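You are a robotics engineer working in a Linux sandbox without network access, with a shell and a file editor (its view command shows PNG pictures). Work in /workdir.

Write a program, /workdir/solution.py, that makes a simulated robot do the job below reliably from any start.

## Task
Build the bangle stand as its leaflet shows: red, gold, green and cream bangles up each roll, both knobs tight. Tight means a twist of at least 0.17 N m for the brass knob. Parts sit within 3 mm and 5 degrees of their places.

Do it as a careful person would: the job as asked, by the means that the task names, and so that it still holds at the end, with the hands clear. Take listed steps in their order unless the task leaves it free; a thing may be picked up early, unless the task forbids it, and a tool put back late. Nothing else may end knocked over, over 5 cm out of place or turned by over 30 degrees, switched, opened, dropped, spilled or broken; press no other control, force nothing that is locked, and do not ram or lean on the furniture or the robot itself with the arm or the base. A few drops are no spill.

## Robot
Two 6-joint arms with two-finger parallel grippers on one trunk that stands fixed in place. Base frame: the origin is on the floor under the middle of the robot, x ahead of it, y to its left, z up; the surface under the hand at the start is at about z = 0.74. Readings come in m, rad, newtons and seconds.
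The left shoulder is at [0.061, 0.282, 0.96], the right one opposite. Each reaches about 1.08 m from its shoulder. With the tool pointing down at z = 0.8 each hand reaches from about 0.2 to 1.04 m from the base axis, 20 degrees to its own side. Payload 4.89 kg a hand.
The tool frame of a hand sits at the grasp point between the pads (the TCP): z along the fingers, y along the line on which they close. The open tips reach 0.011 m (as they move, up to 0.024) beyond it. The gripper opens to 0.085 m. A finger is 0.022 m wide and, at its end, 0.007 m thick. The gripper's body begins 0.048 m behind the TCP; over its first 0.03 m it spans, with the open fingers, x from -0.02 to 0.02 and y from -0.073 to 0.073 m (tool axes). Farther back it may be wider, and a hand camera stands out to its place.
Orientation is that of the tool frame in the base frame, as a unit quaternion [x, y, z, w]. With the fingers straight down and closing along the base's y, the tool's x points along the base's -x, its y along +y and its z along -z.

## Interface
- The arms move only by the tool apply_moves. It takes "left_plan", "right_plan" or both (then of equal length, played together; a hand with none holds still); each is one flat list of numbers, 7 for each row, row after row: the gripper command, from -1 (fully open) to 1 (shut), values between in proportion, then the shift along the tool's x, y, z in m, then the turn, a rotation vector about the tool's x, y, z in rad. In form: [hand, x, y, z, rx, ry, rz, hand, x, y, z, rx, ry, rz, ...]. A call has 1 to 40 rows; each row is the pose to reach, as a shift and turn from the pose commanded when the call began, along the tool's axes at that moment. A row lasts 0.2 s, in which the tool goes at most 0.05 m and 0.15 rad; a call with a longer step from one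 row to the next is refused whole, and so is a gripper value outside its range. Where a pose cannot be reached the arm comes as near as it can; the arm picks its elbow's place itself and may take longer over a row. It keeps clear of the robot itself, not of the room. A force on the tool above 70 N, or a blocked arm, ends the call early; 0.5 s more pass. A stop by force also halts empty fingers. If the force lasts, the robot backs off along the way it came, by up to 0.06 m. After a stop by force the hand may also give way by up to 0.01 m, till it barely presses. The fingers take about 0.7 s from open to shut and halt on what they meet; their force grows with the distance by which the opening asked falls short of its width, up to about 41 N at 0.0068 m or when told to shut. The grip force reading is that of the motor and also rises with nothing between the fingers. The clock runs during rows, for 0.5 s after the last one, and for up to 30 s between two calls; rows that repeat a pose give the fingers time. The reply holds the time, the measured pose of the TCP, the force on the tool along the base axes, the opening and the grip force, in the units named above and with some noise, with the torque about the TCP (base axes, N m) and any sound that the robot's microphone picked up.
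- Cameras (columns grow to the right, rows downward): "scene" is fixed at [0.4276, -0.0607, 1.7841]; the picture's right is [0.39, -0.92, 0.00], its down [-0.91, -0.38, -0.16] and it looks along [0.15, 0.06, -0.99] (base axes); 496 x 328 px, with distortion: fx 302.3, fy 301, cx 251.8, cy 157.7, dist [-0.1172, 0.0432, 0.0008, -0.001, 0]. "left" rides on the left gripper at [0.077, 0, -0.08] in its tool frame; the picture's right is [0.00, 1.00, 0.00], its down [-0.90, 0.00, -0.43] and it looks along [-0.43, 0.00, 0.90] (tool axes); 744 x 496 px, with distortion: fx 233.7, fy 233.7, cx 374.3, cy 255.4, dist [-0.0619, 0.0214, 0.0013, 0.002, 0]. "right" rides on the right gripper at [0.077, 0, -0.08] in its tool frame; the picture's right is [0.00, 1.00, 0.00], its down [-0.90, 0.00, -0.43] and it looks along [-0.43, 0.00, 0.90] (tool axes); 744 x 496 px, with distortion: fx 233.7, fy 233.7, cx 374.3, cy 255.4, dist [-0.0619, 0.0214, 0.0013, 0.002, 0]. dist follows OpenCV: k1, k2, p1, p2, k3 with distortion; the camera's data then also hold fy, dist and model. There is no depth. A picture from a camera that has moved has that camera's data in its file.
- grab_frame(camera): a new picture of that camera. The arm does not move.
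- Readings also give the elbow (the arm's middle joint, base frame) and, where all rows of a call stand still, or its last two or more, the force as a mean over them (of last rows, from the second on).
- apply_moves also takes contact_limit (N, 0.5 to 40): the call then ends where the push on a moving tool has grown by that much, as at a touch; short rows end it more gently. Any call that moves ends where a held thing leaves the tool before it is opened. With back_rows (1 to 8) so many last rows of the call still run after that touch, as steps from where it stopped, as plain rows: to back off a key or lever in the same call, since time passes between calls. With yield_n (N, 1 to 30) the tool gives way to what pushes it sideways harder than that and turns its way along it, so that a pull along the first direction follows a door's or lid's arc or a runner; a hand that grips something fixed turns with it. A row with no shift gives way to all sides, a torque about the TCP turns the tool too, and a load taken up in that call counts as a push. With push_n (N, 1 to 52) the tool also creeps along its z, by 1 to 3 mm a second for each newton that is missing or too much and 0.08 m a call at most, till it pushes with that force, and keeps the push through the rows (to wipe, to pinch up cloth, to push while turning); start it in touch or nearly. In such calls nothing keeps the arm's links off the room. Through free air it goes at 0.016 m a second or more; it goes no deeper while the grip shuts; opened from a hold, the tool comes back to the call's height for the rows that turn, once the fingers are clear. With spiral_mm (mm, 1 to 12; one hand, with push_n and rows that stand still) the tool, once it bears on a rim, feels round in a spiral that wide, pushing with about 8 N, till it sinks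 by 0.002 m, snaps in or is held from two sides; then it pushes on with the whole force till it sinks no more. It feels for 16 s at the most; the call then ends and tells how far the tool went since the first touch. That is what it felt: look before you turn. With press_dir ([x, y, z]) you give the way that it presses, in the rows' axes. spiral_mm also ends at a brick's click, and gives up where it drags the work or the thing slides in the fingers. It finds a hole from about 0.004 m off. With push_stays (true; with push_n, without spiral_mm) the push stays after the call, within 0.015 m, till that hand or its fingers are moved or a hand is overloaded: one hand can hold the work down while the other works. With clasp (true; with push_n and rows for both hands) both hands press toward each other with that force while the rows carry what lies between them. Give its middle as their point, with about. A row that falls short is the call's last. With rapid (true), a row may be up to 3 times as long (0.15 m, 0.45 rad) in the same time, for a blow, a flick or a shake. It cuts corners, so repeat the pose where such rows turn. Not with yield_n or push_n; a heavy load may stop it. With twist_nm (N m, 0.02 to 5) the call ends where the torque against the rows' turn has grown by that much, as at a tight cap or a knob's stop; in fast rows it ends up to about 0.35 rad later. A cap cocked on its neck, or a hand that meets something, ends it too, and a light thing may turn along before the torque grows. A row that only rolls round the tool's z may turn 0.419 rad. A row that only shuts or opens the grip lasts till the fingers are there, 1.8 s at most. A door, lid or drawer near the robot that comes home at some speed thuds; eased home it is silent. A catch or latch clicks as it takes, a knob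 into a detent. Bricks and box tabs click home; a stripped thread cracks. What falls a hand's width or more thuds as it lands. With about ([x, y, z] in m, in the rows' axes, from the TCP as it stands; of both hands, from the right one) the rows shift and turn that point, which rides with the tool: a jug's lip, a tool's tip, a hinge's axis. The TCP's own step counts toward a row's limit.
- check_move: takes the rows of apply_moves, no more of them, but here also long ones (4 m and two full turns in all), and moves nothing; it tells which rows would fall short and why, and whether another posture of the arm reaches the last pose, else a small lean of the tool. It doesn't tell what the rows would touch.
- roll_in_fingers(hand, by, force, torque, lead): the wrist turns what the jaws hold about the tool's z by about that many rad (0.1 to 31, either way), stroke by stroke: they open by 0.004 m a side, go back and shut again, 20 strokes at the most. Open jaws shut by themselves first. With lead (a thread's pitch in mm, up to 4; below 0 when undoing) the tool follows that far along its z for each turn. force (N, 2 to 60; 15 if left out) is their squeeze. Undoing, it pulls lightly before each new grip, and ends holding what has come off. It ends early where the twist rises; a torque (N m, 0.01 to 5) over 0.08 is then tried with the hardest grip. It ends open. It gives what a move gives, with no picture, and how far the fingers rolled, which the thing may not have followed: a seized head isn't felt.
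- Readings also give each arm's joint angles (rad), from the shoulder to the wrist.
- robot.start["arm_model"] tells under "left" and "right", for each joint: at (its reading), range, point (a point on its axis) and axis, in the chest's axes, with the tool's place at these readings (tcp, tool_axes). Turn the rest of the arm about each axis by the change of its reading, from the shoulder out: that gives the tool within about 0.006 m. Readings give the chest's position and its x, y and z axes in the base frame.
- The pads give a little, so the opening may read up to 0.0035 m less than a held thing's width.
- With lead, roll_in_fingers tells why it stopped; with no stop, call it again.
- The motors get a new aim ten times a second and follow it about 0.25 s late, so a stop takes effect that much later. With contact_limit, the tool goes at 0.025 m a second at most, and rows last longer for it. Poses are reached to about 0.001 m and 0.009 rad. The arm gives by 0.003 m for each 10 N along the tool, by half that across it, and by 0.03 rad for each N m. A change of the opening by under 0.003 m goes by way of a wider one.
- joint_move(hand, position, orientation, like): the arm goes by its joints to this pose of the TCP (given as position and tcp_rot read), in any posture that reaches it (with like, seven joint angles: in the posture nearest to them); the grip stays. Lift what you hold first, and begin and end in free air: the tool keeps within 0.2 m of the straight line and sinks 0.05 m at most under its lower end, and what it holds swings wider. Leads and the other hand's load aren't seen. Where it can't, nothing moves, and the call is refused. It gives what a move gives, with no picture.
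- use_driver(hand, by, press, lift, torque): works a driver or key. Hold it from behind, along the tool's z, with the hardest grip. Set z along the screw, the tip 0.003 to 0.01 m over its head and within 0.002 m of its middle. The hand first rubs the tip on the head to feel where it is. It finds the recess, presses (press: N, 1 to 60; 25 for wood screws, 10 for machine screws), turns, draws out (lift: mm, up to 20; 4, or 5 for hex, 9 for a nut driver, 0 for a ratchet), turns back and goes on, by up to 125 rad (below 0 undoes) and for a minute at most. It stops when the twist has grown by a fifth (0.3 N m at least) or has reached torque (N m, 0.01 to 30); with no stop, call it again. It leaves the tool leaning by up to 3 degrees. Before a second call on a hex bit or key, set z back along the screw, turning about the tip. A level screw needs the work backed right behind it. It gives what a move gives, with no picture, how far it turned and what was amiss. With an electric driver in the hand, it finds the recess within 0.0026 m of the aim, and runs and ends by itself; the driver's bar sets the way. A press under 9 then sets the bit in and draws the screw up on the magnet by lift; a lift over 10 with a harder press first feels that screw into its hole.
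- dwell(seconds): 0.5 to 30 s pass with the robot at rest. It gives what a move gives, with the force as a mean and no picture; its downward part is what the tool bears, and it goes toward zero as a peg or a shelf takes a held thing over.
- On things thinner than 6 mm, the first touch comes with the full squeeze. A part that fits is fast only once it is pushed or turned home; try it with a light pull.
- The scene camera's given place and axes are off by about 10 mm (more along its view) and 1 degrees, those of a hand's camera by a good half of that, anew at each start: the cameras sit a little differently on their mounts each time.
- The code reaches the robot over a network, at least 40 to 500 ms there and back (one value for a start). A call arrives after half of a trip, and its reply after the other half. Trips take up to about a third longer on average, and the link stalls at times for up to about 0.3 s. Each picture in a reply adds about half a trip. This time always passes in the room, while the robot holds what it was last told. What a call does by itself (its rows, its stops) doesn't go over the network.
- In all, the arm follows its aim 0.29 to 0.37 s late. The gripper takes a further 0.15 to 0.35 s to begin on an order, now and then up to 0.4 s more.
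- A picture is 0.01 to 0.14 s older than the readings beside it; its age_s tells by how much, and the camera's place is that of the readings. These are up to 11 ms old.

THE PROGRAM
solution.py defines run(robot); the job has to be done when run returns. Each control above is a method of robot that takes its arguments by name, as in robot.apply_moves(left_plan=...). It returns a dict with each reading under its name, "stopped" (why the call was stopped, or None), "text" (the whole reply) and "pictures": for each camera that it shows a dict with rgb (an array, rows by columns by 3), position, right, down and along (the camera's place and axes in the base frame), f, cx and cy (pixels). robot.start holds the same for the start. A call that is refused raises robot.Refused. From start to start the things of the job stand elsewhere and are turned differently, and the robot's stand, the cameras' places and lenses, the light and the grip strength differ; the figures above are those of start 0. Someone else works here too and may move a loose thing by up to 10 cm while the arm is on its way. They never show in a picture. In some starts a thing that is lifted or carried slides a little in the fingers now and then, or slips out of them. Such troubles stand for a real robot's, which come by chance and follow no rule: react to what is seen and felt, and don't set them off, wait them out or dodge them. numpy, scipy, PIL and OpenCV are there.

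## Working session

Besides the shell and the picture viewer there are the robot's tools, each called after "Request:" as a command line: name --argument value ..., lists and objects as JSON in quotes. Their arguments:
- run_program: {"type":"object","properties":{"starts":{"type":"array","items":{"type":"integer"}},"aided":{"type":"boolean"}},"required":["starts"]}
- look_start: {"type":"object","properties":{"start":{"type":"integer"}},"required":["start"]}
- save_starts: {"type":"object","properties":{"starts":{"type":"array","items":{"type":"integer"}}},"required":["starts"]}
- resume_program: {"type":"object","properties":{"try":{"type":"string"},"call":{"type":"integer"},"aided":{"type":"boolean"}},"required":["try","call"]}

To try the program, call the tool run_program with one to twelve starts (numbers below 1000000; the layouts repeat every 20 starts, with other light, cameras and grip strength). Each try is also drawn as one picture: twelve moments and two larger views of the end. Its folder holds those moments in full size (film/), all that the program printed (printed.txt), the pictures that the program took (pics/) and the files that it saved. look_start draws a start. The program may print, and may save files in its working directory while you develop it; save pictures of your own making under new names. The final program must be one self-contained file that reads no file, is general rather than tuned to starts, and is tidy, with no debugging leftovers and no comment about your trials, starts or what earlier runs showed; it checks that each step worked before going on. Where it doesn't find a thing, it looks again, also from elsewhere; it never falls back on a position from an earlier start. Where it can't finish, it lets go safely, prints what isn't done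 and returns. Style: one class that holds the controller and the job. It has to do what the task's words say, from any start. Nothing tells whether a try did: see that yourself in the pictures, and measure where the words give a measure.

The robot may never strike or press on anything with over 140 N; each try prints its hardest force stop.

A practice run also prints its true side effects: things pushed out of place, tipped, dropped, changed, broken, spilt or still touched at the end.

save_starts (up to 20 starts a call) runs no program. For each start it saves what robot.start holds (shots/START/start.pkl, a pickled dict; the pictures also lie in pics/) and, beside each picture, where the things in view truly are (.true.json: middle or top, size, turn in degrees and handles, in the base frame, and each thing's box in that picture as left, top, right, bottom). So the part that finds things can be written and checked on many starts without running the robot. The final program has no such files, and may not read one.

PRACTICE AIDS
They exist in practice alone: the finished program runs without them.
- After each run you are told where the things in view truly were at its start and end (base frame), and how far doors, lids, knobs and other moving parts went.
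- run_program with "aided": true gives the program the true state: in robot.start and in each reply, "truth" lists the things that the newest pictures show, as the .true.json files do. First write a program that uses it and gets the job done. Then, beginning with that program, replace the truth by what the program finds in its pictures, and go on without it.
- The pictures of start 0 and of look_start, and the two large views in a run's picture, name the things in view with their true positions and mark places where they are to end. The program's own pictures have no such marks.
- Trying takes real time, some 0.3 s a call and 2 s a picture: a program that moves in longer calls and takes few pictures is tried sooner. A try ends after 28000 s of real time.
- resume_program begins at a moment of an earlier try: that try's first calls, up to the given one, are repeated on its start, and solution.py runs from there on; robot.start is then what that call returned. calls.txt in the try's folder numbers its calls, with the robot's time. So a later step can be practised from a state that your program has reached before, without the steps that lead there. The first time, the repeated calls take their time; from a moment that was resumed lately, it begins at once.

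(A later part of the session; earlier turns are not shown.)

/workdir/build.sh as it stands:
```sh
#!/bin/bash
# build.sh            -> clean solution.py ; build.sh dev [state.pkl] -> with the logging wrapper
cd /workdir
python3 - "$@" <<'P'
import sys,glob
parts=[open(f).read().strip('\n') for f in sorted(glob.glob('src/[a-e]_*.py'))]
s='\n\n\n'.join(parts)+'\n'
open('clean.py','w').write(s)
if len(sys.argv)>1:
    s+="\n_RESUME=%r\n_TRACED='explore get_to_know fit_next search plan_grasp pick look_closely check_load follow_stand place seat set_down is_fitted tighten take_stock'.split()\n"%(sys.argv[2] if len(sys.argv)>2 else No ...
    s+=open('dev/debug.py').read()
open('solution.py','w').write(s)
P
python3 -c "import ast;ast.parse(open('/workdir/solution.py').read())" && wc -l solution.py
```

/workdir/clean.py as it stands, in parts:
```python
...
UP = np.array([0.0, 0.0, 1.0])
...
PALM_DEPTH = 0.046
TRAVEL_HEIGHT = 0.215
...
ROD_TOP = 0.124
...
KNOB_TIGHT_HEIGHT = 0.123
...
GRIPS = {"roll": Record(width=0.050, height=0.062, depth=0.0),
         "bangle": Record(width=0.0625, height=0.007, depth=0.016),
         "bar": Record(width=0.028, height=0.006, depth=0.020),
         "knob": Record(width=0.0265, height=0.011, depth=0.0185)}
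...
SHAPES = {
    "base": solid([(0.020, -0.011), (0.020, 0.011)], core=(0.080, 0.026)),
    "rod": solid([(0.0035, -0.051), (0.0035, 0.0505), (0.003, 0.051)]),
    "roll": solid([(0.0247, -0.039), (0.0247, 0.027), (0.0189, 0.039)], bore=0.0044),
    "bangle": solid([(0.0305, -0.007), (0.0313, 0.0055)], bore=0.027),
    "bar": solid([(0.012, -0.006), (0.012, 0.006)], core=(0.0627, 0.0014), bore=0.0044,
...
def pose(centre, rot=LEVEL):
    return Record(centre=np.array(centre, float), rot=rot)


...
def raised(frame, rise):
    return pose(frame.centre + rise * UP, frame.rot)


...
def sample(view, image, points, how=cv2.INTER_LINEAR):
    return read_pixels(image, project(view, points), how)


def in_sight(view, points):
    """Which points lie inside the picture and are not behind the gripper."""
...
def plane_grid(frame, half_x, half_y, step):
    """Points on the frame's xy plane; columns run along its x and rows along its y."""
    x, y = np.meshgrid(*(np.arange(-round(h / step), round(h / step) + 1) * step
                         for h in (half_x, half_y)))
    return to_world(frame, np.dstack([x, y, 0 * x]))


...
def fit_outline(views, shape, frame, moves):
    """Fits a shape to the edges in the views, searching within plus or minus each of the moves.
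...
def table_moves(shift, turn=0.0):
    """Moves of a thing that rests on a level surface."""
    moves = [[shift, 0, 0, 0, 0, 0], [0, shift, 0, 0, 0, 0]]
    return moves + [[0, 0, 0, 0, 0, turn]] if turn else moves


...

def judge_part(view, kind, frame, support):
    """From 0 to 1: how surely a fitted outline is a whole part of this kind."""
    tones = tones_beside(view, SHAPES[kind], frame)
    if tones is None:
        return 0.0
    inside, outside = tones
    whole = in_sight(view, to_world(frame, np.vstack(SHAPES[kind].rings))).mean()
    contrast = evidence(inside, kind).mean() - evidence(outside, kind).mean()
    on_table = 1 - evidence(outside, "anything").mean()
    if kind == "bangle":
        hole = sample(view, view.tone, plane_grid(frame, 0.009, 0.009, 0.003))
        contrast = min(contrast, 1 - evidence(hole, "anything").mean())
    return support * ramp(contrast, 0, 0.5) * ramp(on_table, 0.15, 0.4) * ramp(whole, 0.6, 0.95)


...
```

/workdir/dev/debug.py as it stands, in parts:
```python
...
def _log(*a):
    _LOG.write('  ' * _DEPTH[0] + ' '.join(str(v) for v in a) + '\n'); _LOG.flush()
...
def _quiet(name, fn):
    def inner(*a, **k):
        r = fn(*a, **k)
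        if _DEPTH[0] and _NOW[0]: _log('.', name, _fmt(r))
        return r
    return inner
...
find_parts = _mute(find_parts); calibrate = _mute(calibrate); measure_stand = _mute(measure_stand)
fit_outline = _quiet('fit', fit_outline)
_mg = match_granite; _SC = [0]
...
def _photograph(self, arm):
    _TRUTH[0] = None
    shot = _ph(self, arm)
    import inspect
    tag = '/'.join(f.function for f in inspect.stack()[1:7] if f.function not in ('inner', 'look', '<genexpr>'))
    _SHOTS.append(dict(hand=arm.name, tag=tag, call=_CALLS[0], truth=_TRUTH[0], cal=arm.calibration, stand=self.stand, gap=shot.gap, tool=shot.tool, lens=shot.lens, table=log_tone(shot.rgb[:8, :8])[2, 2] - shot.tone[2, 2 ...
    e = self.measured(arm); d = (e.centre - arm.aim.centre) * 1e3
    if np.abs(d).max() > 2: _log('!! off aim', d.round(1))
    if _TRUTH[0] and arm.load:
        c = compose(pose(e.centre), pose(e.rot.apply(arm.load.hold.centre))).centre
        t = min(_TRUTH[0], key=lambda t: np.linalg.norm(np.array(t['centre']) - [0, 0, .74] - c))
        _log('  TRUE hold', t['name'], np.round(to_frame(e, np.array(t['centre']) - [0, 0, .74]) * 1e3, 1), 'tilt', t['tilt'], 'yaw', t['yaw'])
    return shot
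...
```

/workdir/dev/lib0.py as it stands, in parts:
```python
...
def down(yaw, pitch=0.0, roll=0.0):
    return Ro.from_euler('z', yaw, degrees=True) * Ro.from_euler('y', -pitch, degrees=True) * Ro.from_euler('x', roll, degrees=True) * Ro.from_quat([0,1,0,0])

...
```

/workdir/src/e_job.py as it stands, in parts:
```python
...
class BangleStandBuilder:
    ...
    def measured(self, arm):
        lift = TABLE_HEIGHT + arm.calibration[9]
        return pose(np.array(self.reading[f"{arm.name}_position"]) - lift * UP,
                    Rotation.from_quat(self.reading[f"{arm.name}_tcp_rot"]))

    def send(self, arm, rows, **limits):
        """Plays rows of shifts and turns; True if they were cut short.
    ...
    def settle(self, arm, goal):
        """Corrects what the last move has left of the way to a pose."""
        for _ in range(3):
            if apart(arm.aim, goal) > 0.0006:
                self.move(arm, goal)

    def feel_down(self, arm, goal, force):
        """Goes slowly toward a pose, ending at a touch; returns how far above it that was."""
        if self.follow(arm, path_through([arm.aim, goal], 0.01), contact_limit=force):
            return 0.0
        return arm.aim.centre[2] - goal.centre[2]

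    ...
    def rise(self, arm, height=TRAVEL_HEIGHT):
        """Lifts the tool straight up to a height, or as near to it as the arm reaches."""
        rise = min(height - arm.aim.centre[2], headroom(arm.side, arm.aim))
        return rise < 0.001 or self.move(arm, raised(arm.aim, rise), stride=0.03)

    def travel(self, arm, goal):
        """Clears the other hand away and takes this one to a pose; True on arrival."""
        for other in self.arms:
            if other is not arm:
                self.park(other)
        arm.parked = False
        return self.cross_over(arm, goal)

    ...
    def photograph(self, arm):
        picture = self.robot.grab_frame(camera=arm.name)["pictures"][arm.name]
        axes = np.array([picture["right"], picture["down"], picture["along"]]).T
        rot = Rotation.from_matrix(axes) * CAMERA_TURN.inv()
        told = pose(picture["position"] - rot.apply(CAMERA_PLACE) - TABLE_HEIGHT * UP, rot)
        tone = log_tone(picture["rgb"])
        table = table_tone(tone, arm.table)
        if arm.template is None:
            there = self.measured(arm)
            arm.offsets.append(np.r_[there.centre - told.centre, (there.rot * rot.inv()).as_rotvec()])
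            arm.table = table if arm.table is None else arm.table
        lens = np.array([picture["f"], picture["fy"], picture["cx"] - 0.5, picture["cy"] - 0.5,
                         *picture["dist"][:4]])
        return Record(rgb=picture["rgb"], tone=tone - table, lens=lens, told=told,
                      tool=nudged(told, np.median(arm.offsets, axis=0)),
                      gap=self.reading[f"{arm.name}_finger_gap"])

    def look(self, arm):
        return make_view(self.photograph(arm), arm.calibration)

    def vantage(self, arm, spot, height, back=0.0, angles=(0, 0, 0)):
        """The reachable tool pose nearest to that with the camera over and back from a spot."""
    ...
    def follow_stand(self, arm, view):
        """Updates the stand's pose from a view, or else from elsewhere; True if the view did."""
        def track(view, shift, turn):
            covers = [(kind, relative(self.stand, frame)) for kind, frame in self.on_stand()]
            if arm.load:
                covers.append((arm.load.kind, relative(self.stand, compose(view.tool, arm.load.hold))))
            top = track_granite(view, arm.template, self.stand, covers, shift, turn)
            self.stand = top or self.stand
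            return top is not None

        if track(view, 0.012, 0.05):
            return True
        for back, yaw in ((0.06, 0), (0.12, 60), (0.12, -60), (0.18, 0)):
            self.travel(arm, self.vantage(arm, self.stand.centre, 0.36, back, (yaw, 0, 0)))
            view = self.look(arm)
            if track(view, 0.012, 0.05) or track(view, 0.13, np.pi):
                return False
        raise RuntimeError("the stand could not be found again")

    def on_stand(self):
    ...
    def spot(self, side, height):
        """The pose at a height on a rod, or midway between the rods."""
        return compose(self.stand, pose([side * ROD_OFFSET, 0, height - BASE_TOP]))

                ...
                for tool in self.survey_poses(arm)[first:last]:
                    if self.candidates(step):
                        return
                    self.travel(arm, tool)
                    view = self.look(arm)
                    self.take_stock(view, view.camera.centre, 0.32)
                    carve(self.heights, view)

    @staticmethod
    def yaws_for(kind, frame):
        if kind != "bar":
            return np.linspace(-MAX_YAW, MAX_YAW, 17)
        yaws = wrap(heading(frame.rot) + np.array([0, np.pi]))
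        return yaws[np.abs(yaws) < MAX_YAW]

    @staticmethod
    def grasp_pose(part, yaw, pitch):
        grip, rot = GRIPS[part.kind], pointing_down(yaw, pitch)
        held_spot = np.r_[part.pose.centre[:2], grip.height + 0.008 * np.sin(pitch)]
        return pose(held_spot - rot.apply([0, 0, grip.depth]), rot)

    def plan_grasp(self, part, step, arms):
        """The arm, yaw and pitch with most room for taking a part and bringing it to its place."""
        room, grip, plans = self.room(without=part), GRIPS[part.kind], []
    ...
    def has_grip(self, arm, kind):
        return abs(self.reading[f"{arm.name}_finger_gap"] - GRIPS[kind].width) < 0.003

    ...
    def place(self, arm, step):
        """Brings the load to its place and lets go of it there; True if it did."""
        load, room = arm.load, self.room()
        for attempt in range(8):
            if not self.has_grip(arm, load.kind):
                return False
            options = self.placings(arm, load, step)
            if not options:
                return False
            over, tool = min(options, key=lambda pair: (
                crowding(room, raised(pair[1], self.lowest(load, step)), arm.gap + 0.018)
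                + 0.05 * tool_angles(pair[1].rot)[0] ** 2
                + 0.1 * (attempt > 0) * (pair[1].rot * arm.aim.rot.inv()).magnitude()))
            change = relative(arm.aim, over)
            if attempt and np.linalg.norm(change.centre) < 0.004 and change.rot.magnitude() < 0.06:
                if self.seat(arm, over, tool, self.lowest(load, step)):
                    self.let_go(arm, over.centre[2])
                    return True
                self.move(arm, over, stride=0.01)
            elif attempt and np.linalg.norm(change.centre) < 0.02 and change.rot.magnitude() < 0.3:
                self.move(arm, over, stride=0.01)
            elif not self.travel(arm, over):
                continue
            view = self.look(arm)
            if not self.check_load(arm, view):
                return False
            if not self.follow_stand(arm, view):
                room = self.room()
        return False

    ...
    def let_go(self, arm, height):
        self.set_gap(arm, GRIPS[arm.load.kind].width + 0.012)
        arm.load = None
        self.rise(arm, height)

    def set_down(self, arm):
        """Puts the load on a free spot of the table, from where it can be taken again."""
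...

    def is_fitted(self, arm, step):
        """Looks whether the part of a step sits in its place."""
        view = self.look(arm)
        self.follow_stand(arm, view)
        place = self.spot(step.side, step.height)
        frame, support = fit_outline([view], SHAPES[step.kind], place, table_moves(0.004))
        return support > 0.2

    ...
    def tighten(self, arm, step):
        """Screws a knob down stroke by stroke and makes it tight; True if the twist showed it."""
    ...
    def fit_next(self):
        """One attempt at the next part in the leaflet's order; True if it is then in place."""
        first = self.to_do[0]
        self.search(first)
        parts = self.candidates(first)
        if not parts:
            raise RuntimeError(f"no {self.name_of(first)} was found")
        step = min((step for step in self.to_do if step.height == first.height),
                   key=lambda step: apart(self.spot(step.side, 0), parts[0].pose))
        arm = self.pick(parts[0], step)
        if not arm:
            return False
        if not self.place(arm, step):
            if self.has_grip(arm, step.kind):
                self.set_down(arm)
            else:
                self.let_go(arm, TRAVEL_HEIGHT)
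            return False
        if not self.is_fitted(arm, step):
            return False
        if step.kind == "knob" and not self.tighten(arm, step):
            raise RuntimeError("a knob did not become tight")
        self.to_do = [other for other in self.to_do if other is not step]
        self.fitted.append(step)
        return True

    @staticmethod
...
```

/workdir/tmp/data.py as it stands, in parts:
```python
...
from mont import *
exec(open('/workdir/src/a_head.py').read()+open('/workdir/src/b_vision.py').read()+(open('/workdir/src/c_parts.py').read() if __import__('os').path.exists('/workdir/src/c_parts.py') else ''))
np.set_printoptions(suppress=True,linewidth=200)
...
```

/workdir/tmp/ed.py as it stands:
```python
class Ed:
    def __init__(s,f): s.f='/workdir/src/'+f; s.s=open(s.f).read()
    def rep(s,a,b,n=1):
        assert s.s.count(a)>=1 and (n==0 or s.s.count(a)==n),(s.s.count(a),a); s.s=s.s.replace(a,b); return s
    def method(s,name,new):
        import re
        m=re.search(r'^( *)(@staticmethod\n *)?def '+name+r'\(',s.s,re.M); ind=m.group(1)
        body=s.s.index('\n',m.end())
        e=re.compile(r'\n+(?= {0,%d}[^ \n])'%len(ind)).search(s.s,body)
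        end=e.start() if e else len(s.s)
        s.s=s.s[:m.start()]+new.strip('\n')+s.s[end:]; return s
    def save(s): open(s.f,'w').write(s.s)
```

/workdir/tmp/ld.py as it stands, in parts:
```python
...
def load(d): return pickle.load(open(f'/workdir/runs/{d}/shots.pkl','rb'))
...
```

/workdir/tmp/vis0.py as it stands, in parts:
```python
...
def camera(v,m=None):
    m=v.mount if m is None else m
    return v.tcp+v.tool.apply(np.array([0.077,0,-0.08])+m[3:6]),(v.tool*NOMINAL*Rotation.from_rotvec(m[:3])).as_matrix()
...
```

```bash
cd /workdir/tmp; cat > e1.py <<'E'
from ed import Ed
c=Ed('c_parts.py')
c.rep('''def judge_part(view''','''def rim_share(view, frame, colour):
    """How much of the near rim of a bangle on a roll, within 2 mm of a pose, has a colour."""
    shape = SHAPES["bangle"]
    toward = (view.camera.centre - frame.centre)[:2]
    near = shape.circle[shape.circle @ toward > 0.2 * np.hypot(*toward)]
    middles = plane_grid(frame, 0.002, 0.002, 0.001).reshape(-1, 1, 3)
    rims = middles + np.c_[0.029 * near, np.full(len(near), shape.rim)]
    red, blue, bright = np.moveaxis(sample(view, view.tone, rims), -1, 0)
    alike = {"red": (red > 0.3) & (red > blue + 0.1),
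             "gold": (blue < -0.25) & (red > -0.15),
             "green": red < -0.25,
             "cream": (np.hypot(red + 0.1, blue - 0.17) < 0.17) & (bright > -0.8)}[colour]
    return (alike & in_sight(view, rims)).mean(1).max()


def judge_part(view''').save()
e=Ed('e_job.py')
e.method('lowest','''
    @staticmethod
    def lowest(load, step):
        """How far above its place a load is let go: a bangle where the palm nears the rod's tip."""
        if load.kind != "bangle":
            return 0.0
        return max(ROD_TOP - PALM_DEPTH - load.hold.centre[2] - step.height, 0.002)
''')
e.rep("+ 0.1 * (attempt > 0) *","+ 3 * (attempt > 0) *")
e.rep('''                if self.seat(arm, over, tool, self.lowest(load, step)):
                    self.let_go(arm, over.centre[2])
                    return True
''','''                if self.seat(arm, over, raised(tool, self.lowest(load, step))):
                    return True
''')
e.rep('"""Brings the load to its place and lets go of it there; True if it did."""','"""Brings the load to its place; True if it is held there."""')
e.method('seat','''
    def seat(self, arm, over, tool):
        """Lowers the load from over its place, feeling round if it catches; True once it is down."""
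        kind = arm.load.kind
        self.settle(arm, over)
        entry = raised(over, -0.04 if kind == "bangle" else -0.01)
        if self.feel_down(arm, entry, 5):
            return False
        self.settle(arm, entry)
        if kind == "bangle":
            if self.feel_down(arm, tool, 5) > 0.002:
                return False
            self.settle(arm, tool)
            return self.has_grip(arm, kind)
        for _ in range(3):
            if self.feel_down(arm, raised(tool, -0.002), 5) < 0.0045:
                return self.has_grip(arm, kind)
            if not self.has_grip(arm, kind):
                return False
            before = arm.aim.centre[2]
            self.send(arm, np.zeros((4, 6)), push_n=6, spiral_mm=3,
                      press_dir=arm.aim.rot.inv().apply(-UP).tolist())
            if before - arm.aim.centre[2] < 0.0015:
                return False
            tool = pose([*arm.aim.centre[:2], tool.centre[2]], arm.aim.rot)
        return False
''')
e.method('is_fitted','''
    def views_of_stand(self, arm):
        """Yields a view of the stand from where the hand is, then views from other sides."""
        for yaw in (None, 0, 70, -70):
            if yaw is not None:
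                self.travel(arm, self.vantage(arm, self.stand.centre, 0.3, 0.13, (yaw, 0, 0)))
            view = self.look(arm)
            if self.follow_stand(arm, view):
                yield view

    def is_fitted(self, arm, step):
        """Looks whether the part of a step sits in its place."""
        for view in self.views_of_stand(arm):
            place = self.spot(step.side, step.height)
            if step.colour:
                seen = rim_share(view, place, step.colour)
            else:
                _, seen = fit_outline([view], SHAPES[step.kind], place, table_moves(0.003))
            if seen > 0.6:
                return True
        return False

    def is_screwed_down(self, arm, step):
        """Looks whether a knob has come down to the bar."""
        for view in self.views_of_stand(arm):
            knob, support = fit_outline([view], SHAPES["knob"], self.spot(step.side, 0.126),
                                        [[0, 0, 0.008, 0, 0, 0]])
            if support > 0.5 and abs(knob.centre[2] - KNOB_TIGHT_HEIGHT) < 0.0025:
                return True
        return False
''')
e.rep('''        view = self.look(arm)
        self.follow_stand(arm, view)
        fit_outline([view], SHAPES["knob"], self.spot(step.side, 0.126), [[0, 0, 0.008, 0, 0, 0]])
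        return tight
''','''        return tight and self.is_screwed_down(arm, step)
''')
e.rep('''        if not self.place(arm, step):
            if self.has_grip(arm, step.kind):
                self.set_down(arm)
            else:
                self.let_go(arm, TRAVEL_HEIGHT)
            return False
        if not self.is_fitted(arm, step):
            return False
        if step.kind == "knob" and not self.tighten(arm, step):
            raise RuntimeError("a knob did not become tight")
        self.to_do = [other for other in self.to_do if other is not step]
        self.fitted.append(step)
        return True
''','''        if not self.place(arm, step) and self.has_grip(arm, step.kind):
            self.set_down(arm)
            return False
        self.let_go(arm, ROD_TOP + 0.038)
        self.fitted.append(step)
        if not self.is_fitted(arm, step):
            self.fitted.pop()
            return False
        if step.kind == "knob" and not any(self.tighten(arm, step) for _ in range(2)):
            raise RuntimeError("a knob did not become tight")
        self.to_do = [other for other in self.to_do if other is not step]
        return True
''')
e.save()
E
python3 e1.py; cd ..; grep -n "let_go" src/e_job.py; python3 - <<'E'
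exec(open('/workdir/clean.py').read())
for k,g in GRIPS.items(): print(k, ROD_TOP+0.015+g.height+g.depth)
E
```

```text
463:    def let_go(self, arm, height):
480:        self.let_go(arm, TRAVEL_HEIGHT)
581:        self.let_go(arm, ROD_TOP + 0.038)
roll 0.201
bangle 0.16200000000000003
bar 0.165
knob 0.1685
```

```bash
cd /workdir/tmp; cat > e1.py <<'E'
from ed import Ed
e=Ed('e_job.py')
e.rep("def let_go(self, arm, height):","def let_go(self, arm):").rep("self.rise(arm, height)\n","self.rise(arm, ROD_TOP + 0.045)\n")
e.rep("self.let_go(arm, TRAVEL_HEIGHT)","self.let_go(arm)").rep("self.let_go(arm, ROD_TOP + 0.038)","self.let_go(arm)")
e.save()
E
python3 e1.py; cd ..; sed -i "s/is_fitted tighten take_stock/is_fitted is_screwed_down tighten take_stock/" build.sh
python3 - <<'E'
s=open('/workdir/dev/debug.py').read()
s=s.replace("fit_outline = _quiet('fit', fit_outline)","fit_outline = _quiet('fit', fit_outline); rim_share = _quiet('rim', rim_share)")
s=s.replace("""    e = self.measured(arm); d = (e.centre - arm.aim.centre) * 1e3
    if np.abs(d).max() > 2: _log('!! off aim', d.round(1))
""","    e = self.measured(arm)\n")
s=s.replace("not in ('inner', 'look', '<genexpr>')","not in ('inner', 'look', '<genexpr>', 'views_of_stand')")
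open('/workdir/dev/debug.py','w').write(s)
E
./build.sh dev
```

```text
1434 solution.py
```

Request:
run_program --starts '[10,11,12,13,14,15]' --aided true

```text
start 10: the program ran to its end; ended at 1034 s after 484 calls; force stops 0; side effects: none; picture: runs/024_start10/film.png
truly, at the start (base frame, m): granite base middle [0.687, 0.024, 0.802], turned -93.0 degrees; bangle middle [0.629, 0.241, 0.747], turned -145.0 degrees; bangle middle [0.69, -0.141, 0.747], turned 178.0 degrees; bangle middle [0.677, -0.245, 0.747], turned 47.0 degrees; bangle middle [0.462, 0.092, 0.747], turned 118.0 degrees; bangle middle [0.513, 0.234, 0.747], turned -144.0 degrees; bangle middle [0.806, -0.1, 0.747], turned 9.0 degrees; bangle middle [0.57, -0.197, 0.747], turned 49.0 degrees; bangle middle [0.76, 0.273, 0.747], turned 138.0 degrees; flocked roll middle [0.807, 0.179, 0.779], turned 13.0 degrees; flocked roll middle [0.6, -0.385, 0.779], turned 128.0 degrees; carrying bar middle [0.594, 0.013, 0.746], turned -92.0 degrees; brass knob middle [0.847, 0.302, 0.751], turned -167.0 degrees; brass knob middle [0.911, -0.283, 0.751], turned -51.0 degrees; duster middle [0.633, 0.434, 0.746], its own corners [[0.551, 0.349, 0.744], [0.711, 0.355, 0.741], [0.699, 0.513, 0.743], [0.545, 0.508, 0.741]], 80% lying open; rag tray middle [0.8, 0.43, 0.757], turned -90.0 degrees
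truly, at the end (base frame, m): granite base middle [0.686, 0.024, 0.802], turned -94.0 degrees; bangle middle [0.689, 0.076, 0.769], turned 177.0 degrees; bangle middle [0.683, -0.027, 0.769], turned -141.0 degrees; bangle middle [0.683, -0.027, 0.783], turned 48.0 degrees; bangle middle [0.69, 0.076, 0.783], turned 118.0 degrees; bangle middle [0.689, 0.077, 0.797], turned -117.0 degrees; bangle middle [0.681, -0.028, 0.797], turned 67.0 degrees; bangle middle [0.682, -0.028, 0.811], turned 50.0 degrees; bangle middle [0.69, 0.076, 0.811], turned 98.0 degrees; flocked roll middle [0.797, 0.08, 0.765], turned -6.0 degrees; flocked roll middle [0.683, -0.028, 0.801], turned 83.0 degrees; carrying bar middle [0.686, 0.024, 0.846], turned -95.0 degrees; brass knob middle [0.689, 0.076, 0.863], turned -154.0 degrees; brass knob middle [0.682, -0.028, 0.863], turned -18.0 degrees; desk board middle [0.46, -0.615, 0.755], turned -90.0 degrees; leg clamp middle [0.62, -0.455, 0.744], turned 0.0 degrees
cpu 34 clock 1033.5 left 0

start 11: the program ran to its end; ended at 1122 s after 563 calls; force stops 0; side effects: none; picture: runs/024_start11/film.png
truly, at the start (base frame, m): granite base middle [0.728, -0.002, 0.802], turned 96.0 degrees; bangle middle [0.455, 0.233, 0.747], turned 172.0 degrees; bangle middle [0.604, -0.126, 0.747], turned -102.0 degrees; bangle middle [0.484, -0.262, 0.747], turned 146.0 degrees; bangle middle [0.516, 0.131, 0.747], turned -64.0 degrees; bangle middle [0.612, 0.085, 0.747], turned 170.0 degrees; bangle middle [0.685, -0.289, 0.747], turned 40.0 degrees; bangle middle [0.737, -0.401, 0.747], turned -90.0 degrees; bangle middle [0.765, 0.189, 0.747], turned 83.0 degrees; flocked roll middle [0.607, -0.009, 0.779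], turned 157.0 degrees; flocked roll middle [0.794, -0.222, 0.779], turned 7.0 degrees; carrying bar middle [0.484, -0.089, 0.746], turned -138.0 degrees; brass knob middle [0.873, 0.22, 0.751], turned -49.0 degrees; brass knob middle [0.833, -0.344, 0.751], turned 134.0 degrees; leg clamp middle [0.62, -0.505, 0.744], turned 0.0 degrees; clamp screw middle [0.67, -0.505, 0.754], turned 90.0 degrees
truly, at the end (base frame, m): granite base middle [0.728, -0.002, 0.802], turned 96.0 degrees; bangle middle [0.723, 0.049, 0.769], turned 173.0 degrees; bangle middle [0.733, -0.054, 0.769], turned -104.0 degrees; bangle middle [0.733, -0.054, 0.783], turned 147.0 degrees; bangle middle [0.722, 0.05, 0.783], turned -56.0 degrees; bangle middle [0.723, 0.05, 0.797], turned 102.0 degrees; bangle middle [0.733, -0.054, 0.797], turned 67.0 degrees; bangle middle [0.733, -0.054, 0.811], turned -103.0 degrees; bangle middle [0.723, 0.049, 0.811], turned 82.0 degrees; flocked roll middle [0.723, 0.049, 0.801], turned 156.0 degrees; flocked roll middle [0.733, -0.055, 0.801], turned 3.0 degrees; carrying bar middle [0.728, -0.002, 0.846], turned 96.0 degrees; brass knob middle [0.883, 0.248, 0.753], turned 14.0 degrees; brass knob middle [0.733, -0.054, 0.863], turned 32.0 degrees; leg clamp middle [0.62, -0.505, 0.744], turned 0.0 degrees; desk board middle [0.46, -0.665, 0.755], turned -90.0 degrees
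Stopped: the knob could not be fitted. Not done: knob
cpu 46 clock 1121.4 left 1

start 12: the program ran to its end; ended at 979 s after 509 calls; force stops 0; side effects: none; picture: runs/024_start12/film.png
truly, at the start (base frame, m): granite base middle [0.633, 0.048, 0.802], turned -90.0 degrees; bangle middle [0.382, 0.262, 0.747], turned -99.0 degrees; bangle middle [0.615, -0.182, 0.747], turned 147.0 degrees; bangle middle [0.444, -0.057, 0.747], turned 65.0 degrees; bangle middle [0.635, 0.213, 0.747], turned 130.0 degrees; bangle middle [0.436, 0.153, 0.747], turned 170.0 degrees; bangle middle [0.515, -0.153, 0.747], turned 174.0 degrees; bangle middle [0.475, -0.242, 0.747], turned -177.0 degrees; bangle middle [0.487, 0.278, 0.747], turned 54.0 degrees; flocked roll middle [0.742, -0.043, 0.779], turned -131.0 degrees; flocked roll middle [0.753, 0.158, 0.779], turned 81.0 degrees; carrying bar middle [0.422, 0.061, 0.746], turned 162.0 degrees; brass knob middle [0.685, 0.287, 0.751], turned 88.0 degrees; brass knob middle [0.762, -0.174, 0.751], turned -161.0 degrees; duster middle [0.583, 0.484, 0.746], its own corners [[0.501, 0.399, 0.744], [0.661, 0.405, 0.741], [0.649, 0.563, 0.743], [0.495, 0.558, 0.741]], 80% lying open; rag tray middle [0.75, 0.48, 0.757], turned -90.0 degrees
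truly, at the end (base frame, m): granite base middle [0.633, 0.049, 0.802], turned -90.0 degrees; bangle middle [0.633, 0.101, 0.769], turned -102.0 degrees; bangle middle [0.634, -0.004, 0.769], turned 149.0 degrees; bangle middle [0.632, -0.003, 0.783], turned 27.0 degrees; bangle middle [0.634, 0.101, 0.783], turned 172.0 degrees; bangle middle [0.634, 0.101, 0.797], turned 143.0 degrees; bangle middle [0.633, -0.003, 0.797], turned 176.0 degrees; bangle middle [0.634, -0.003, 0.811], turned -178.0 degrees; bangle middle [0.634, 0.101, 0.811], turned 53.0 degrees; flocked roll middle [0.633, -0.003, 0.801], turned -145.0 degrees; flocked roll middle [0.633, 0.1, 0.801], turned 80.0 degrees; carrying bar middle [0.633, 0.049, 0.846], turned -90.0 degrees; brass knob middle [0.633, 0.101, 0.863], turned 160.0 degrees; brass knob middle [0.633, -0.003, 0.863], turned 93.0 degrees; desk board middle [0.41, -0.565, 0.755], turned -90.0 degrees; leg clamp middle [0.57, -0.457, 0.744], turned 0.0 degrees
cpu 35 clock 978.8 left 0

start 13: the program ran to its end; ended at 1290 s after 763 calls; force stops 0; side effects: none; picture: runs/024_start13/film.png
truly, at the start (base frame, m): granite base middle [0.578, 0.146, 0.802], turned -88.0 degrees; bangle middle [0.62, 0.357, 0.747], turned 87.0 degrees; bangle middle [0.777, -0.179, 0.747], turned 178.0 degrees; bangle middle [0.51, -0.02, 0.747], turned -153.0 degrees; bangle middle [0.694, 0.203, 0.747], turned 36.0 degrees; bangle middle [0.375, 0.242, 0.747], turned 106.0 degrees; bangle middle [0.664, -0.164, 0.747], turned -163.0 degrees; bangle middle [0.619, -0.045, 0.747], turned 68.0 degrees; bangle middle [0.393, 0.334, 0.747], turned 104.0 degrees; flocked roll middle [0.728, 0.318, 0.779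], turned 170.0 degrees; flocked roll middle [0.528, -0.267, 0.779], turned 12.0 degrees; carrying bar middle [0.422, -0.072, 0.746], turned 103.0 degrees; brass knob middle [0.605, 0.284, 0.751], turned -113.0 degrees; brass knob middle [0.627, -0.248, 0.751], turned 0.0 degrees; bangle leaflet middle [0.873, 0.108, 0.873], turned -91.0 degrees; clamp screw middle [0.57, -0.355, 0.754], turned 90.0 degrees
truly, at the end (base frame, m): granite base middle [0.577, 0.146, 0.802], turned -88.0 degrees; bangle middle [0.574, 0.198, 0.769], turned 86.0 degrees; bangle middle [0.58, 0.095, 0.769], turned 152.0 degrees; bangle middle [0.579, 0.094, 0.783], turned -155.0 degrees; bangle middle [0.575, 0.198, 0.783], turned 78.0 degrees; bangle middle [0.575, 0.197, 0.797], turned 103.0 degrees; bangle middle [0.58, 0.093, 0.797], turned -121.0 degrees; bangle middle [0.578, 0.095, 0.811], turned 68.0 degrees; bangle middle [0.575, 0.197, 0.811], turned 103.0 degrees; flocked roll middle [0.575, 0.198, 0.801], turned -161.0 degrees; flocked roll middle [0.58, 0.095, 0.801], turned 52.0 degrees; carrying bar middle [0.577, 0.146, 0.846], turned 92.0 degrees; brass knob middle [0.575, 0.198, 0.863], turned 43.0 degrees; brass knob middle [0.617, -0.234, 0.754], turned 13.0 degrees; desk board middle [0.36, -0.515, 0.755], turned -90.0 degrees; leg clamp middle [0.52, -0.459, 0.744], turned 0.0 degrees
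Stopped: a knob did not become tight. Not done: knob
cpu 35 clock 1290.4 left 1

start 14: the program ran to its end; ended at 1079 s after 495 calls; force stops 0; side effects: none; picture: runs/024_start14/film.png
truly, at the start (base frame, m): granite base middle [0.647, 0.004, 0.802], turned -92.0 degrees; bangle middle [0.911, 0.271, 0.747], turned 76.0 degrees; bangle middle [0.579, -0.155, 0.747], turned 100.0 degrees; bangle middle [0.687, -0.253, 0.747], turned -70.0 degrees; bangle middle [0.597, 0.163, 0.747], turned -11.0 degrees; bangle middle [0.38, 0.07, 0.747], turned 50.0 degrees; bangle middle [0.383, -0.136, 0.747], turned 38.0 degrees; bangle middle [0.467, -0.31, 0.747], turned -156.0 degrees; bangle middle [0.585, 0.274, 0.747], turned -128.0 degrees; flocked roll middle [0.75, 0.254, 0.779], turned 91.0 degrees; flocked roll middle [0.681, -0.362, 0.779], turned 99.0 degrees; carrying bar middle [0.487, -0.04, 0.746], turned -86.0 degrees; brass knob middle [0.743, 0.109, 0.751], turned -84.0 degrees; brass knob middle [0.791, -0.011, 0.751], turned -94.0 degrees; clamp screw middle [0.62, -0.455, 0.754], turned 90.0 degrees; leg clamp middle [0.57, -0.455, 0.744], turned 0.0 degrees
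truly, at the end (base frame, m): granite base middle [0.646, 0.004, 0.802], turned -92.0 degrees; bangle middle [0.647, 0.056, 0.769], turned 117.0 degrees; bangle middle [0.645, -0.048, 0.769], turned 103.0 degrees; bangle middle [0.644, -0.049, 0.783], turned -71.0 degrees; bangle middle [0.647, 0.056, 0.783], turned 0.0 degrees; bangle middle [0.647, 0.056, 0.797], turned 79.0 degrees; bangle middle [0.644, -0.048, 0.797], turned 92.0 degrees; bangle middle [0.643, -0.048, 0.811], turned -155.0 degrees; bangle middle [0.648, 0.056, 0.811], turned 178.0 degrees; flocked roll middle [0.647, 0.055, 0.801], turned 91.0 degrees; flocked roll middle [0.644, -0.048, 0.801], turned 139.0 degrees; carrying bar middle [0.645, 0.003, 0.846], turned 88.0 degrees; brass knob middle [0.647, 0.056, 0.863], turned 171.0 degrees; brass knob middle [0.644, -0.048, 0.863], turned -21.0 degrees; leg clamp middle [0.57, -0.455, 0.744], turned 0.0 degrees; desk board middle [0.41, -0.615, 0.755], turned -90.0 degrees
cpu 34 clock 1079.2 left 0

start 15: the program ran to its end; ended at 915 s after 501 calls; force stops 0; side effects: none; picture: runs/024_start15/film.png
truly, at the start (base frame, m): granite base middle [0.793, 0.063, 0.802], turned -19.0 degrees; bangle middle [0.524, 0.265, 0.747], turned 166.0 degrees; bangle middle [0.573, -0.087, 0.747], turned -154.0 degrees; bangle middle [0.821, -0.27, 0.747], turned -115.0 degrees; bangle middle [0.766, 0.21, 0.747], turned 148.0 degrees; bangle middle [0.671, 0.22, 0.747], turned 169.0 degrees; bangle middle [0.666, -0.297, 0.747], turned -133.0 degrees; bangle middle [0.685, -0.092, 0.747], turned 177.0 degrees; bangle middle [0.75, 0.326, 0.747], turned -144.0 degrees; flocked roll middle [0.869, 0.265, 0.779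], turned -38.0 degrees; flocked roll middle [0.796, -0.108, 0.779], turned -19.0 degrees; carrying bar middle [0.606, 0.087, 0.746], turned 103.0 degrees; brass knob middle [0.91, 0.356, 0.751], turned -8.0 degrees; brass knob middle [0.744, -0.214, 0.751], turned -11.0 degrees; duster middle [0.683, 0.484, 0.746], its own corners [[0.601, 0.399, 0.744], [0.761, 0.405, 0.741], [0.749, 0.563, 0.743], [0.595, 0.558, 0.741]], 80% lying open; leg clamp middle [0.67, -0.405, 0.744], turned 0.0 degrees
truly, at the end (base frame, m): granite base middle [0.793, 0.063, 0.802], turned -19.0 degrees; bangle middle [0.743, 0.081, 0.769], turned 165.0 degrees; bangle middle [0.843, 0.046, 0.769], turned -142.0 degrees; bangle middle [0.841, 0.044, 0.783], turned -89.0 degrees; bangle middle [0.743, 0.081, 0.783], turned 150.0 degrees; bangle middle [0.843, 0.046, 0.797], turned -159.0 degrees; bangle middle [0.744, 0.08, 0.797], turned -160.0 degrees; bangle middle [0.744, 0.08, 0.811], turned 178.0 degrees; bangle middle [0.842, 0.046, 0.811], turned -129.0 degrees; flocked roll middle [0.842, 0.046, 0.801], turned -39.0 degrees; flocked roll middle [0.744, 0.08, 0.801], turned -19.0 degrees; carrying bar middle [0.793, 0.063, 0.846], turned 161.0 degrees; brass knob middle [0.842, 0.046, 0.863], turned -44.0 degrees; brass knob middle [0.744, 0.08, 0.863], turned -63.0 degrees; desk board middle [0.51, -0.565, 0.755], turned -90.0 degrees; leg clamp middle [0.67, -0.457, 0.744], turned 0.0 degrees
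cpu 33 clock 914.6 left 0
```

```bash
cd /workdir; N=40 python3 tmp/summ.py 024 | cut -c1-220
```

```text
== 024_start10
   #52 roll stopped in row 8 (left hand): the held thing left the tool; the commanded pose is now the measured one
   #52 roll < place = False
   #90 red < look_closely = None
   #91 red < pick = None
   #93 red < pick = None
== 024_start11
   #46 roll < look_closely = None
   #47 roll < pick = None
   #50 roll < pick = None
   #68 roll spiral first touch: [-0.0015, -0.0009, -0.0002]']
   #68 roll stopped in row 4 (right hand): it sank and bears again, or is held from two sides; the commanded pose is now the measured one ['the right tool went si
   #154 gold stopped in row 9 (left hand): the held thing left the tool; the commanded pose is now the measured one
   #154 gold < place = False
   #163 gold < is_fitted = False
   #300 cream stopped in row 12 (right hand): the held thing left the tool; the commanded pose is now the measured one ['heard: thud']
   #300 cream ['heard: thud']
   #300 cream < place = False
   #308 cream < is_fitted = False
   #353 bar spiral first touch: [0.0002, 0.0003, -0.0123]']
   #353 bar stopped in row 4 (right hand): it sank and bears again, or is held from two sides; the commanded pose is now the measured one ['the right tool went si
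   #370 knob stopped in row 7 (left hand): the held thing left the tool; the commanded pose is now the measured one
   #370 knob < place = False
   #380 knob < is_fitted = False
   #492 knob < pick = None
   #502 knob < pick = None
   #512 knob < pick = None
   #522 knob < pick = None
   #532 knob < pick = None
   #542 knob < pick = None
   #552 knob < pick = None
   #562 knob < pick = None
== 024_start12
   #58 roll spiral first touch: [-0.0006, -0.0006, -0.0008]']
   #58 roll stopped in row 4 (right hand): it sank and bears again, or is held from two sides; the commanded pose is now the measured one ['the right tool went si
   #141 gold < look_closely = None
   #142 gold < pick = None
   #144 gold < pick = None
   #434 knob spiral first touch: [-0.0021, 0.0, -0.0052]']
   #434 knob stopped in row 4 (right hand): it sank and bears again, or is held from two sides; the commanded pose is now the measured one ['the right tool went si
== 024_start13
   #47 roll < look_closely = None
   #48 roll < pick = None
   #50 roll < pick = None
   #69 roll spiral first touch: [0.0009, 0.001, -0.0005]']
   #69 roll stopped in row 4 (right hand): it sank and bears again, or is held from two sides; the commanded pose is now the measured one ['the right tool went si
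   #243 cream TRUE-hold [2.0, 0.6, -0.6] tilt 0.0
   #407 knob stopped in row 9 (right hand): the held thing left the tool; the commanded pose is now the measured one ['heard: thud']
   #407 knob ['heard: thud']
   #407 knob < place = False
   #586 knob < tighten = False
   #761 knob < tighten = False
== 024_start14
   #78 roll TRUE-hold [-1.8, -0.5, 0.1] tilt 0.0
   #83 roll spiral first touch: [0.001, 0.001, 0.0]']
   #83 roll stopped in row 4 (right hand): it sank and bears again, or is held from two sides; the commanded pose is now the measured one ['the right tool went si
== 024_start15
   #38 out of reach
   #38  ['right hand out of reach, approached as far as the arm can: row 2 (row 2: joint 3 at its end (1 is at the shoulder); sh
   #61 roll spiral first touch: [-0.0014, 0.0, 0.0]']
   #61 roll stopped in row 4 (left hand): it sank and bears again, or is held from two sides; the commanded pose is now the measured one ['the left tool went sinc
   #300 bar TRUE-hold [0.5, -0.7, 3.3] tilt 0.0
   #300 bar hold change [0.1, 0.0, 3.3, 0.0, 0.8, 0.0]
```

View /workdir/runs/024_start10/film.png

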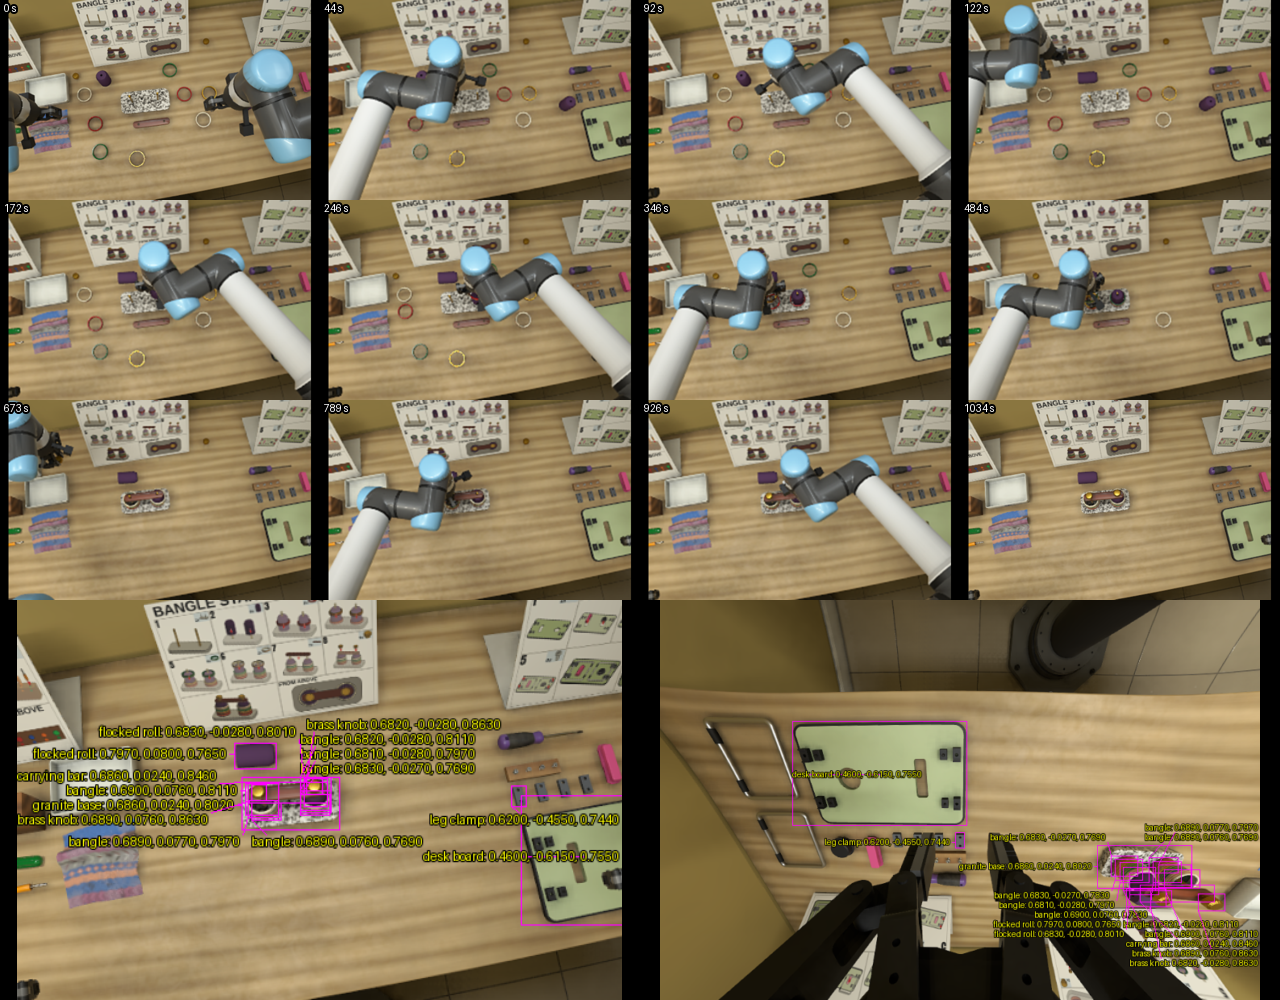

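```bash
cd /workdir; show(){ awk -v a="$2" -v b="$3" '{ if (match($0,/#[0-9]+/)) c=substr($0,RSTART+1,RLENGTH-1)+0; if (c>=a && c<=b) print }' runs/$1/dbg.txt | cut -c1-${4:-230}; }; declare -f show > tmp/show.sh; show 024_start10 48 57; echo; show 024_start11 151 155; echo; show 024_start11 297 301; echo; show 024_start11 367 371; echo; show 024_start13 404 412
```

```text
    #48 t=112.2 apply l n=3  p=[806.8, 178.6, 102.3] F=[0.8, -0.3, 0.9] T=[-0.02, 0.01, -0.03] gap=0.0647 0.2  
    #49 t=114.8 apply l n=5 {'contact_limit': 8} p=[805.7, 180.0, 61.2] F=[-0.1, -0.1, 1.1] T=[-0.01, -0.05, -0.01] gap=0.0647 0.1  
    #50 t=116.8 apply l n=2  p=[805.8, 179.9, 61.5] F=[-0.6, 0.2, 1.3] T=[0.02, -0.01, -0.03] gap=0.0499 15.8  
    > look_closely left {kind=roll pose=P(806.9 179.1 39.0|0.0 0.0 0.0) score=0.9963 colours=[0.0, 0.0, 0.0, 0.0]}
      #51 picture 20
      . fit [P(806.7 180.2 39.0|0.0 0.0 0.0), 0.9635]
    < look_closely = view
  < pick = left
    hold [-0.8  0.  22.9] [-0.1  0.1  0.1]
  > place left {kind=roll colour=None height=0.061 side=1}
    #52 t=120.0 apply l n=8  p=[807.1, 179.1, 214.2] F=[0.5, 1.0, -0.6] T=[-0.02, 0.01, -0.01] gap=0.0454 0.1 stopped in row 8 (left hand): the held thing left the tool; the commanded pose is now the measured one 
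  < place = False
  #53 t=122.1 apply l n=2  p=[807.2, 179.2, 214.2] F=[1.2, -0.1, -0.4] T=[0.0, -0.02, 0.03] gap=0.0623 0.0  
  > is_fitted left {kind=roll colour=None height=0.061 side=1}
    #54 picture 21
    > follow_stand left view
      . granite 0.95 P(686.5 24.5 22.0|86.5 0.0 0.0)
    < follow_stand = True
      stand P(686.5 24.5 22.0|86.5 0.0 0.0)
    . fit [P(689.3 76.9 61.0|86.5 0.0 0.0), 0.4871]
    #55 t=125.7 apply l n=9  p=[633.3, 25.4, 221.2] F=[0.0, 0.1, 0.0] T=[0.0, -0.01, 0.0] gap=0.0623 0.0  
    #56 picture 22
    > follow_stand left view
      . granite 0.99 P(686.5 24.4 22.0|86.3 0.0 0.0)
    < follow_stand = True
      stand P(686.5 24.4 22.0|86.3 0.0 0.0)
    . fit [P(690.1 75.8 61.0|86.3 0.0 0.0), 0.5003]
    #57 t=129.6 apply l n=11  p=[668.9, -26.0, 218.3] F=[-0.7, -0.2, 0.2] T=[-0.01, 0.04, 0.02] gap=0.0623 0.1  

    #151 t=306.8 apply l n=4 {'contact_limit': 8} p=[516.5, 130.7, 22.9] F=[0.1, -0.3, -0.1] T=[-0.02, -0.02, 0.0] gap=0.0768 0.1  
    #152 t=308.5 apply l n=2  p=[516.5, 130.6, 22.9] F=[0.4, -0.3, 0.4] T=[0.0, 0.01, -0.03] gap=0.0628 18.6  
    > look_closely left {kind=bangle pose=P(516.4 130.5 7.0|0.0 0.0 0.0) score=0.9873 colours=[0.0, 102.34700012207031, 0.0, 0.0]}
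      #153 picture 43
      . fit [P(516.8 130.1 7.0|0.0 0.0 0.0), 0.6831]
    < look_closely = view
  < pick = left
    hold [-0.3 -0.1 15.7] [-0.1 -0.1 -0.1]
  > place left {kind=bangle colour=gold height=0.043 side=1}
    #154 t=311.1 apply l n=9  p=[516.2, 133.3, 196.6] F=[0.6, 0.1, -1.2] T=[-0.01, 0.02, -0.01] gap=0.0573 0.1 stopped in row 9 (left hand): the held thing left the tool; the commanded pose is now the measured one 
  < place = False
  #155 t=313.0 apply l n=2  p=[516.0, 133.2, 196.6] F=[-0.1, 0.4, 0.1] T=[0.01, 0.02, 0.01] gap=0.0745 0.0  
  > is_fitted left {kind=bangle colour=gold height=0.043 side=1}

    #297 t=595.5 apply r n=2  p=[736.2, -400.6, 22.5] F=[0.2, 0.8, 0.2] T=[0.01, 0.01, 0.04] gap=0.0629 18.8  
    > look_closely right {kind=bangle pose=P(737.0 -400.9 7.0|0.0 0.0 0.0) score=0.9245 colours=[0.0, 0.0, 0.0, 77.12300109863281]}
      #298 picture 78
      . fit [P(737.2 -400.7 7.0|0.0 0.0 0.0), 0.7986]
    < look_closely = view
  < pick = right
    hold [-1.1 -0.1 15.2] [ 0.1 -0.1 -0.2]
  > place right {kind=bangle colour=cream height=0.071 side=-1}
    #299 t=598.6 apply r n=9  p=[736.0, -401.4, 215.7] F=[0.4, -0.1, -0.7] T=[0.02, -0.02, -0.01] gap=0.0629 18.8  
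    #300 t=601.6 apply r n=14  p=[733.2, -76.3, 217.1] F=[-0.5, -1.2, 1.4] T=[0.1, -0.1, 0.02] gap=0.0576 0.0 stopped in row 12 (right hand): the held thing left the tool; the commanded pose is now the measured one ['heard: thud']
  < place = False
  #301 t=603.5 apply r n=2  p=[733.7, -77.1, 215.9] F=[0.1, 0.1, -1.0] T=[0.0, 0.0, 0.02] gap=0.0744 0.0  
  > is_fitted right {kind=bangle colour=cream height=0.071 side=-1}

    #367 t=731.7 apply l n=4 {'contact_limit': 8} p=[872.5, 220.8, 29.1] F=[1.1, -0.1, -0.2] T=[-0.01, 0.0, 0.02] gap=0.041 0.1  
    #368 t=733.4 apply l n=2  p=[872.4, 220.9, 29.0] F=[0.7, 0.0, -0.2] T=[0.01, 0.01, -0.01] gap=0.0267 18.9  
    > look_closely left {kind=knob pose=P(873.3 220.0 11.0|0.0 0.0 0.0) score=0.9898 colours=[0.0, 0.0, 0.0, 0.0]}
      #369 picture 97
      . fit [P(873.5 220.5 11.0|0.0 0.0 0.0), 0.8075]
    < look_closely = view
  < pick = left
    hold [-0.8  0.  17.7] [ 0.  -0.2 -0.2]
  > place left {kind=knob colour=None height=0.13 side=1}
    #370 t=735.8 apply l n=9  p=[872.1, 220.9, 162.4] F=[0.8, 0.2, -1.7] T=[-0.06, 0.12, -0.03] gap=0.021 0.1 stopped in row 7 (left hand): the held thing left the tool; the commanded pose is now the measured one 
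  < place = False
  #371 t=737.5 apply l n=2  p=[870.7, 220.1, 164.0] F=[0.2, -0.1, -0.2] T=[-0.01, -0.01, -0.01] gap=0.0388 0.1  

    #404 t=743.8 apply r n=4 {'contact_limit': 8} p=[628.2, -248.2, 28.3] F=[0.7, 0.2, 0.3] T=[-0.04, 0.02, 0.01] gap=0.0405 0.1  
    #405 t=745.6 apply r n=2  p=[628.1, -248.1, 28.2] F=[0.4, -0.4, -0.2] T=[0.03, -0.02, 0.0] gap=0.0265 13.6  
    > look_closely right {kind=knob pose=P(627.8 -248.1 11.0|0.0 0.0 0.0) score=0.9635 colours=[0.0, 0.0, 0.0, 0.0]}
      #406 picture 84
      . fit [P(627.7 -247.6 11.0|0.0 0.0 0.0), 0.8059]
    < look_closely = view
  < pick = right
    hold [ 0.3  0.2 18. ] [0.  0.1 0.1]
  > place right {kind=knob colour=None height=0.13 side=-1}
    #407 t=748.4 apply r n=9  p=[626.3, -248.4, 213.8] F=[-0.4, -0.1, -0.2] T=[0.02, -0.04, 0.03] gap=0.0208 0.1 stopped in row 9 (right hand): the held thing left the tool; the commanded pose is now the measured one ['heard: thud
  < place = False
  #408 t=750.0 apply r n=2  p=[626.3, -248.4, 213.8] F=[-0.6, 0.2, -0.6] T=[0.0, -0.02, -0.01] gap=0.039 0.0  
  > is_fitted right {kind=knob colour=None height=0.13 side=-1}
    #409 picture 85
    > follow_stand right view
      . granite 0.93 P(577.2 148.7 22.0|92.4 0.0 0.0)
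    < follow_stand = True
      stand P(577.2 148.7 22.0|92.4 0.0 0.0)
    . fit [P(579.4 96.7 130.0|92.4 0.0 0.0), 0]
    #410 t=753.7 apply r n=14  p=[524.4, 149.1, 219.6] F=[0.1, -0.6, 0.2] T=[-0.01, 0.01, -0.01] gap=0.039 0.1  
    #411 picture 86
    > follow_stand right view
      . granite 0.96 P(577.8 146.2 22.0|92.3 0.0 0.0)
    < follow_stand = True
      stand P(577.8 146.2 22.0|92.3 0.0 0.0)
    . fit [P(589.1 94.9 130.0|92.3 0.0 0.0), 0.7937]
  < is_fitted = True
  > tighten right {kind=knob colour=None height=0.13 side=-1}
    #412 t=755.8 apply r n=2  p=[524.4, 149.1, 219.5] F=[0.2, -0.1, -0.4] T=[0.02, 0.02, 0.04] gap=0.0366 0.0  
```

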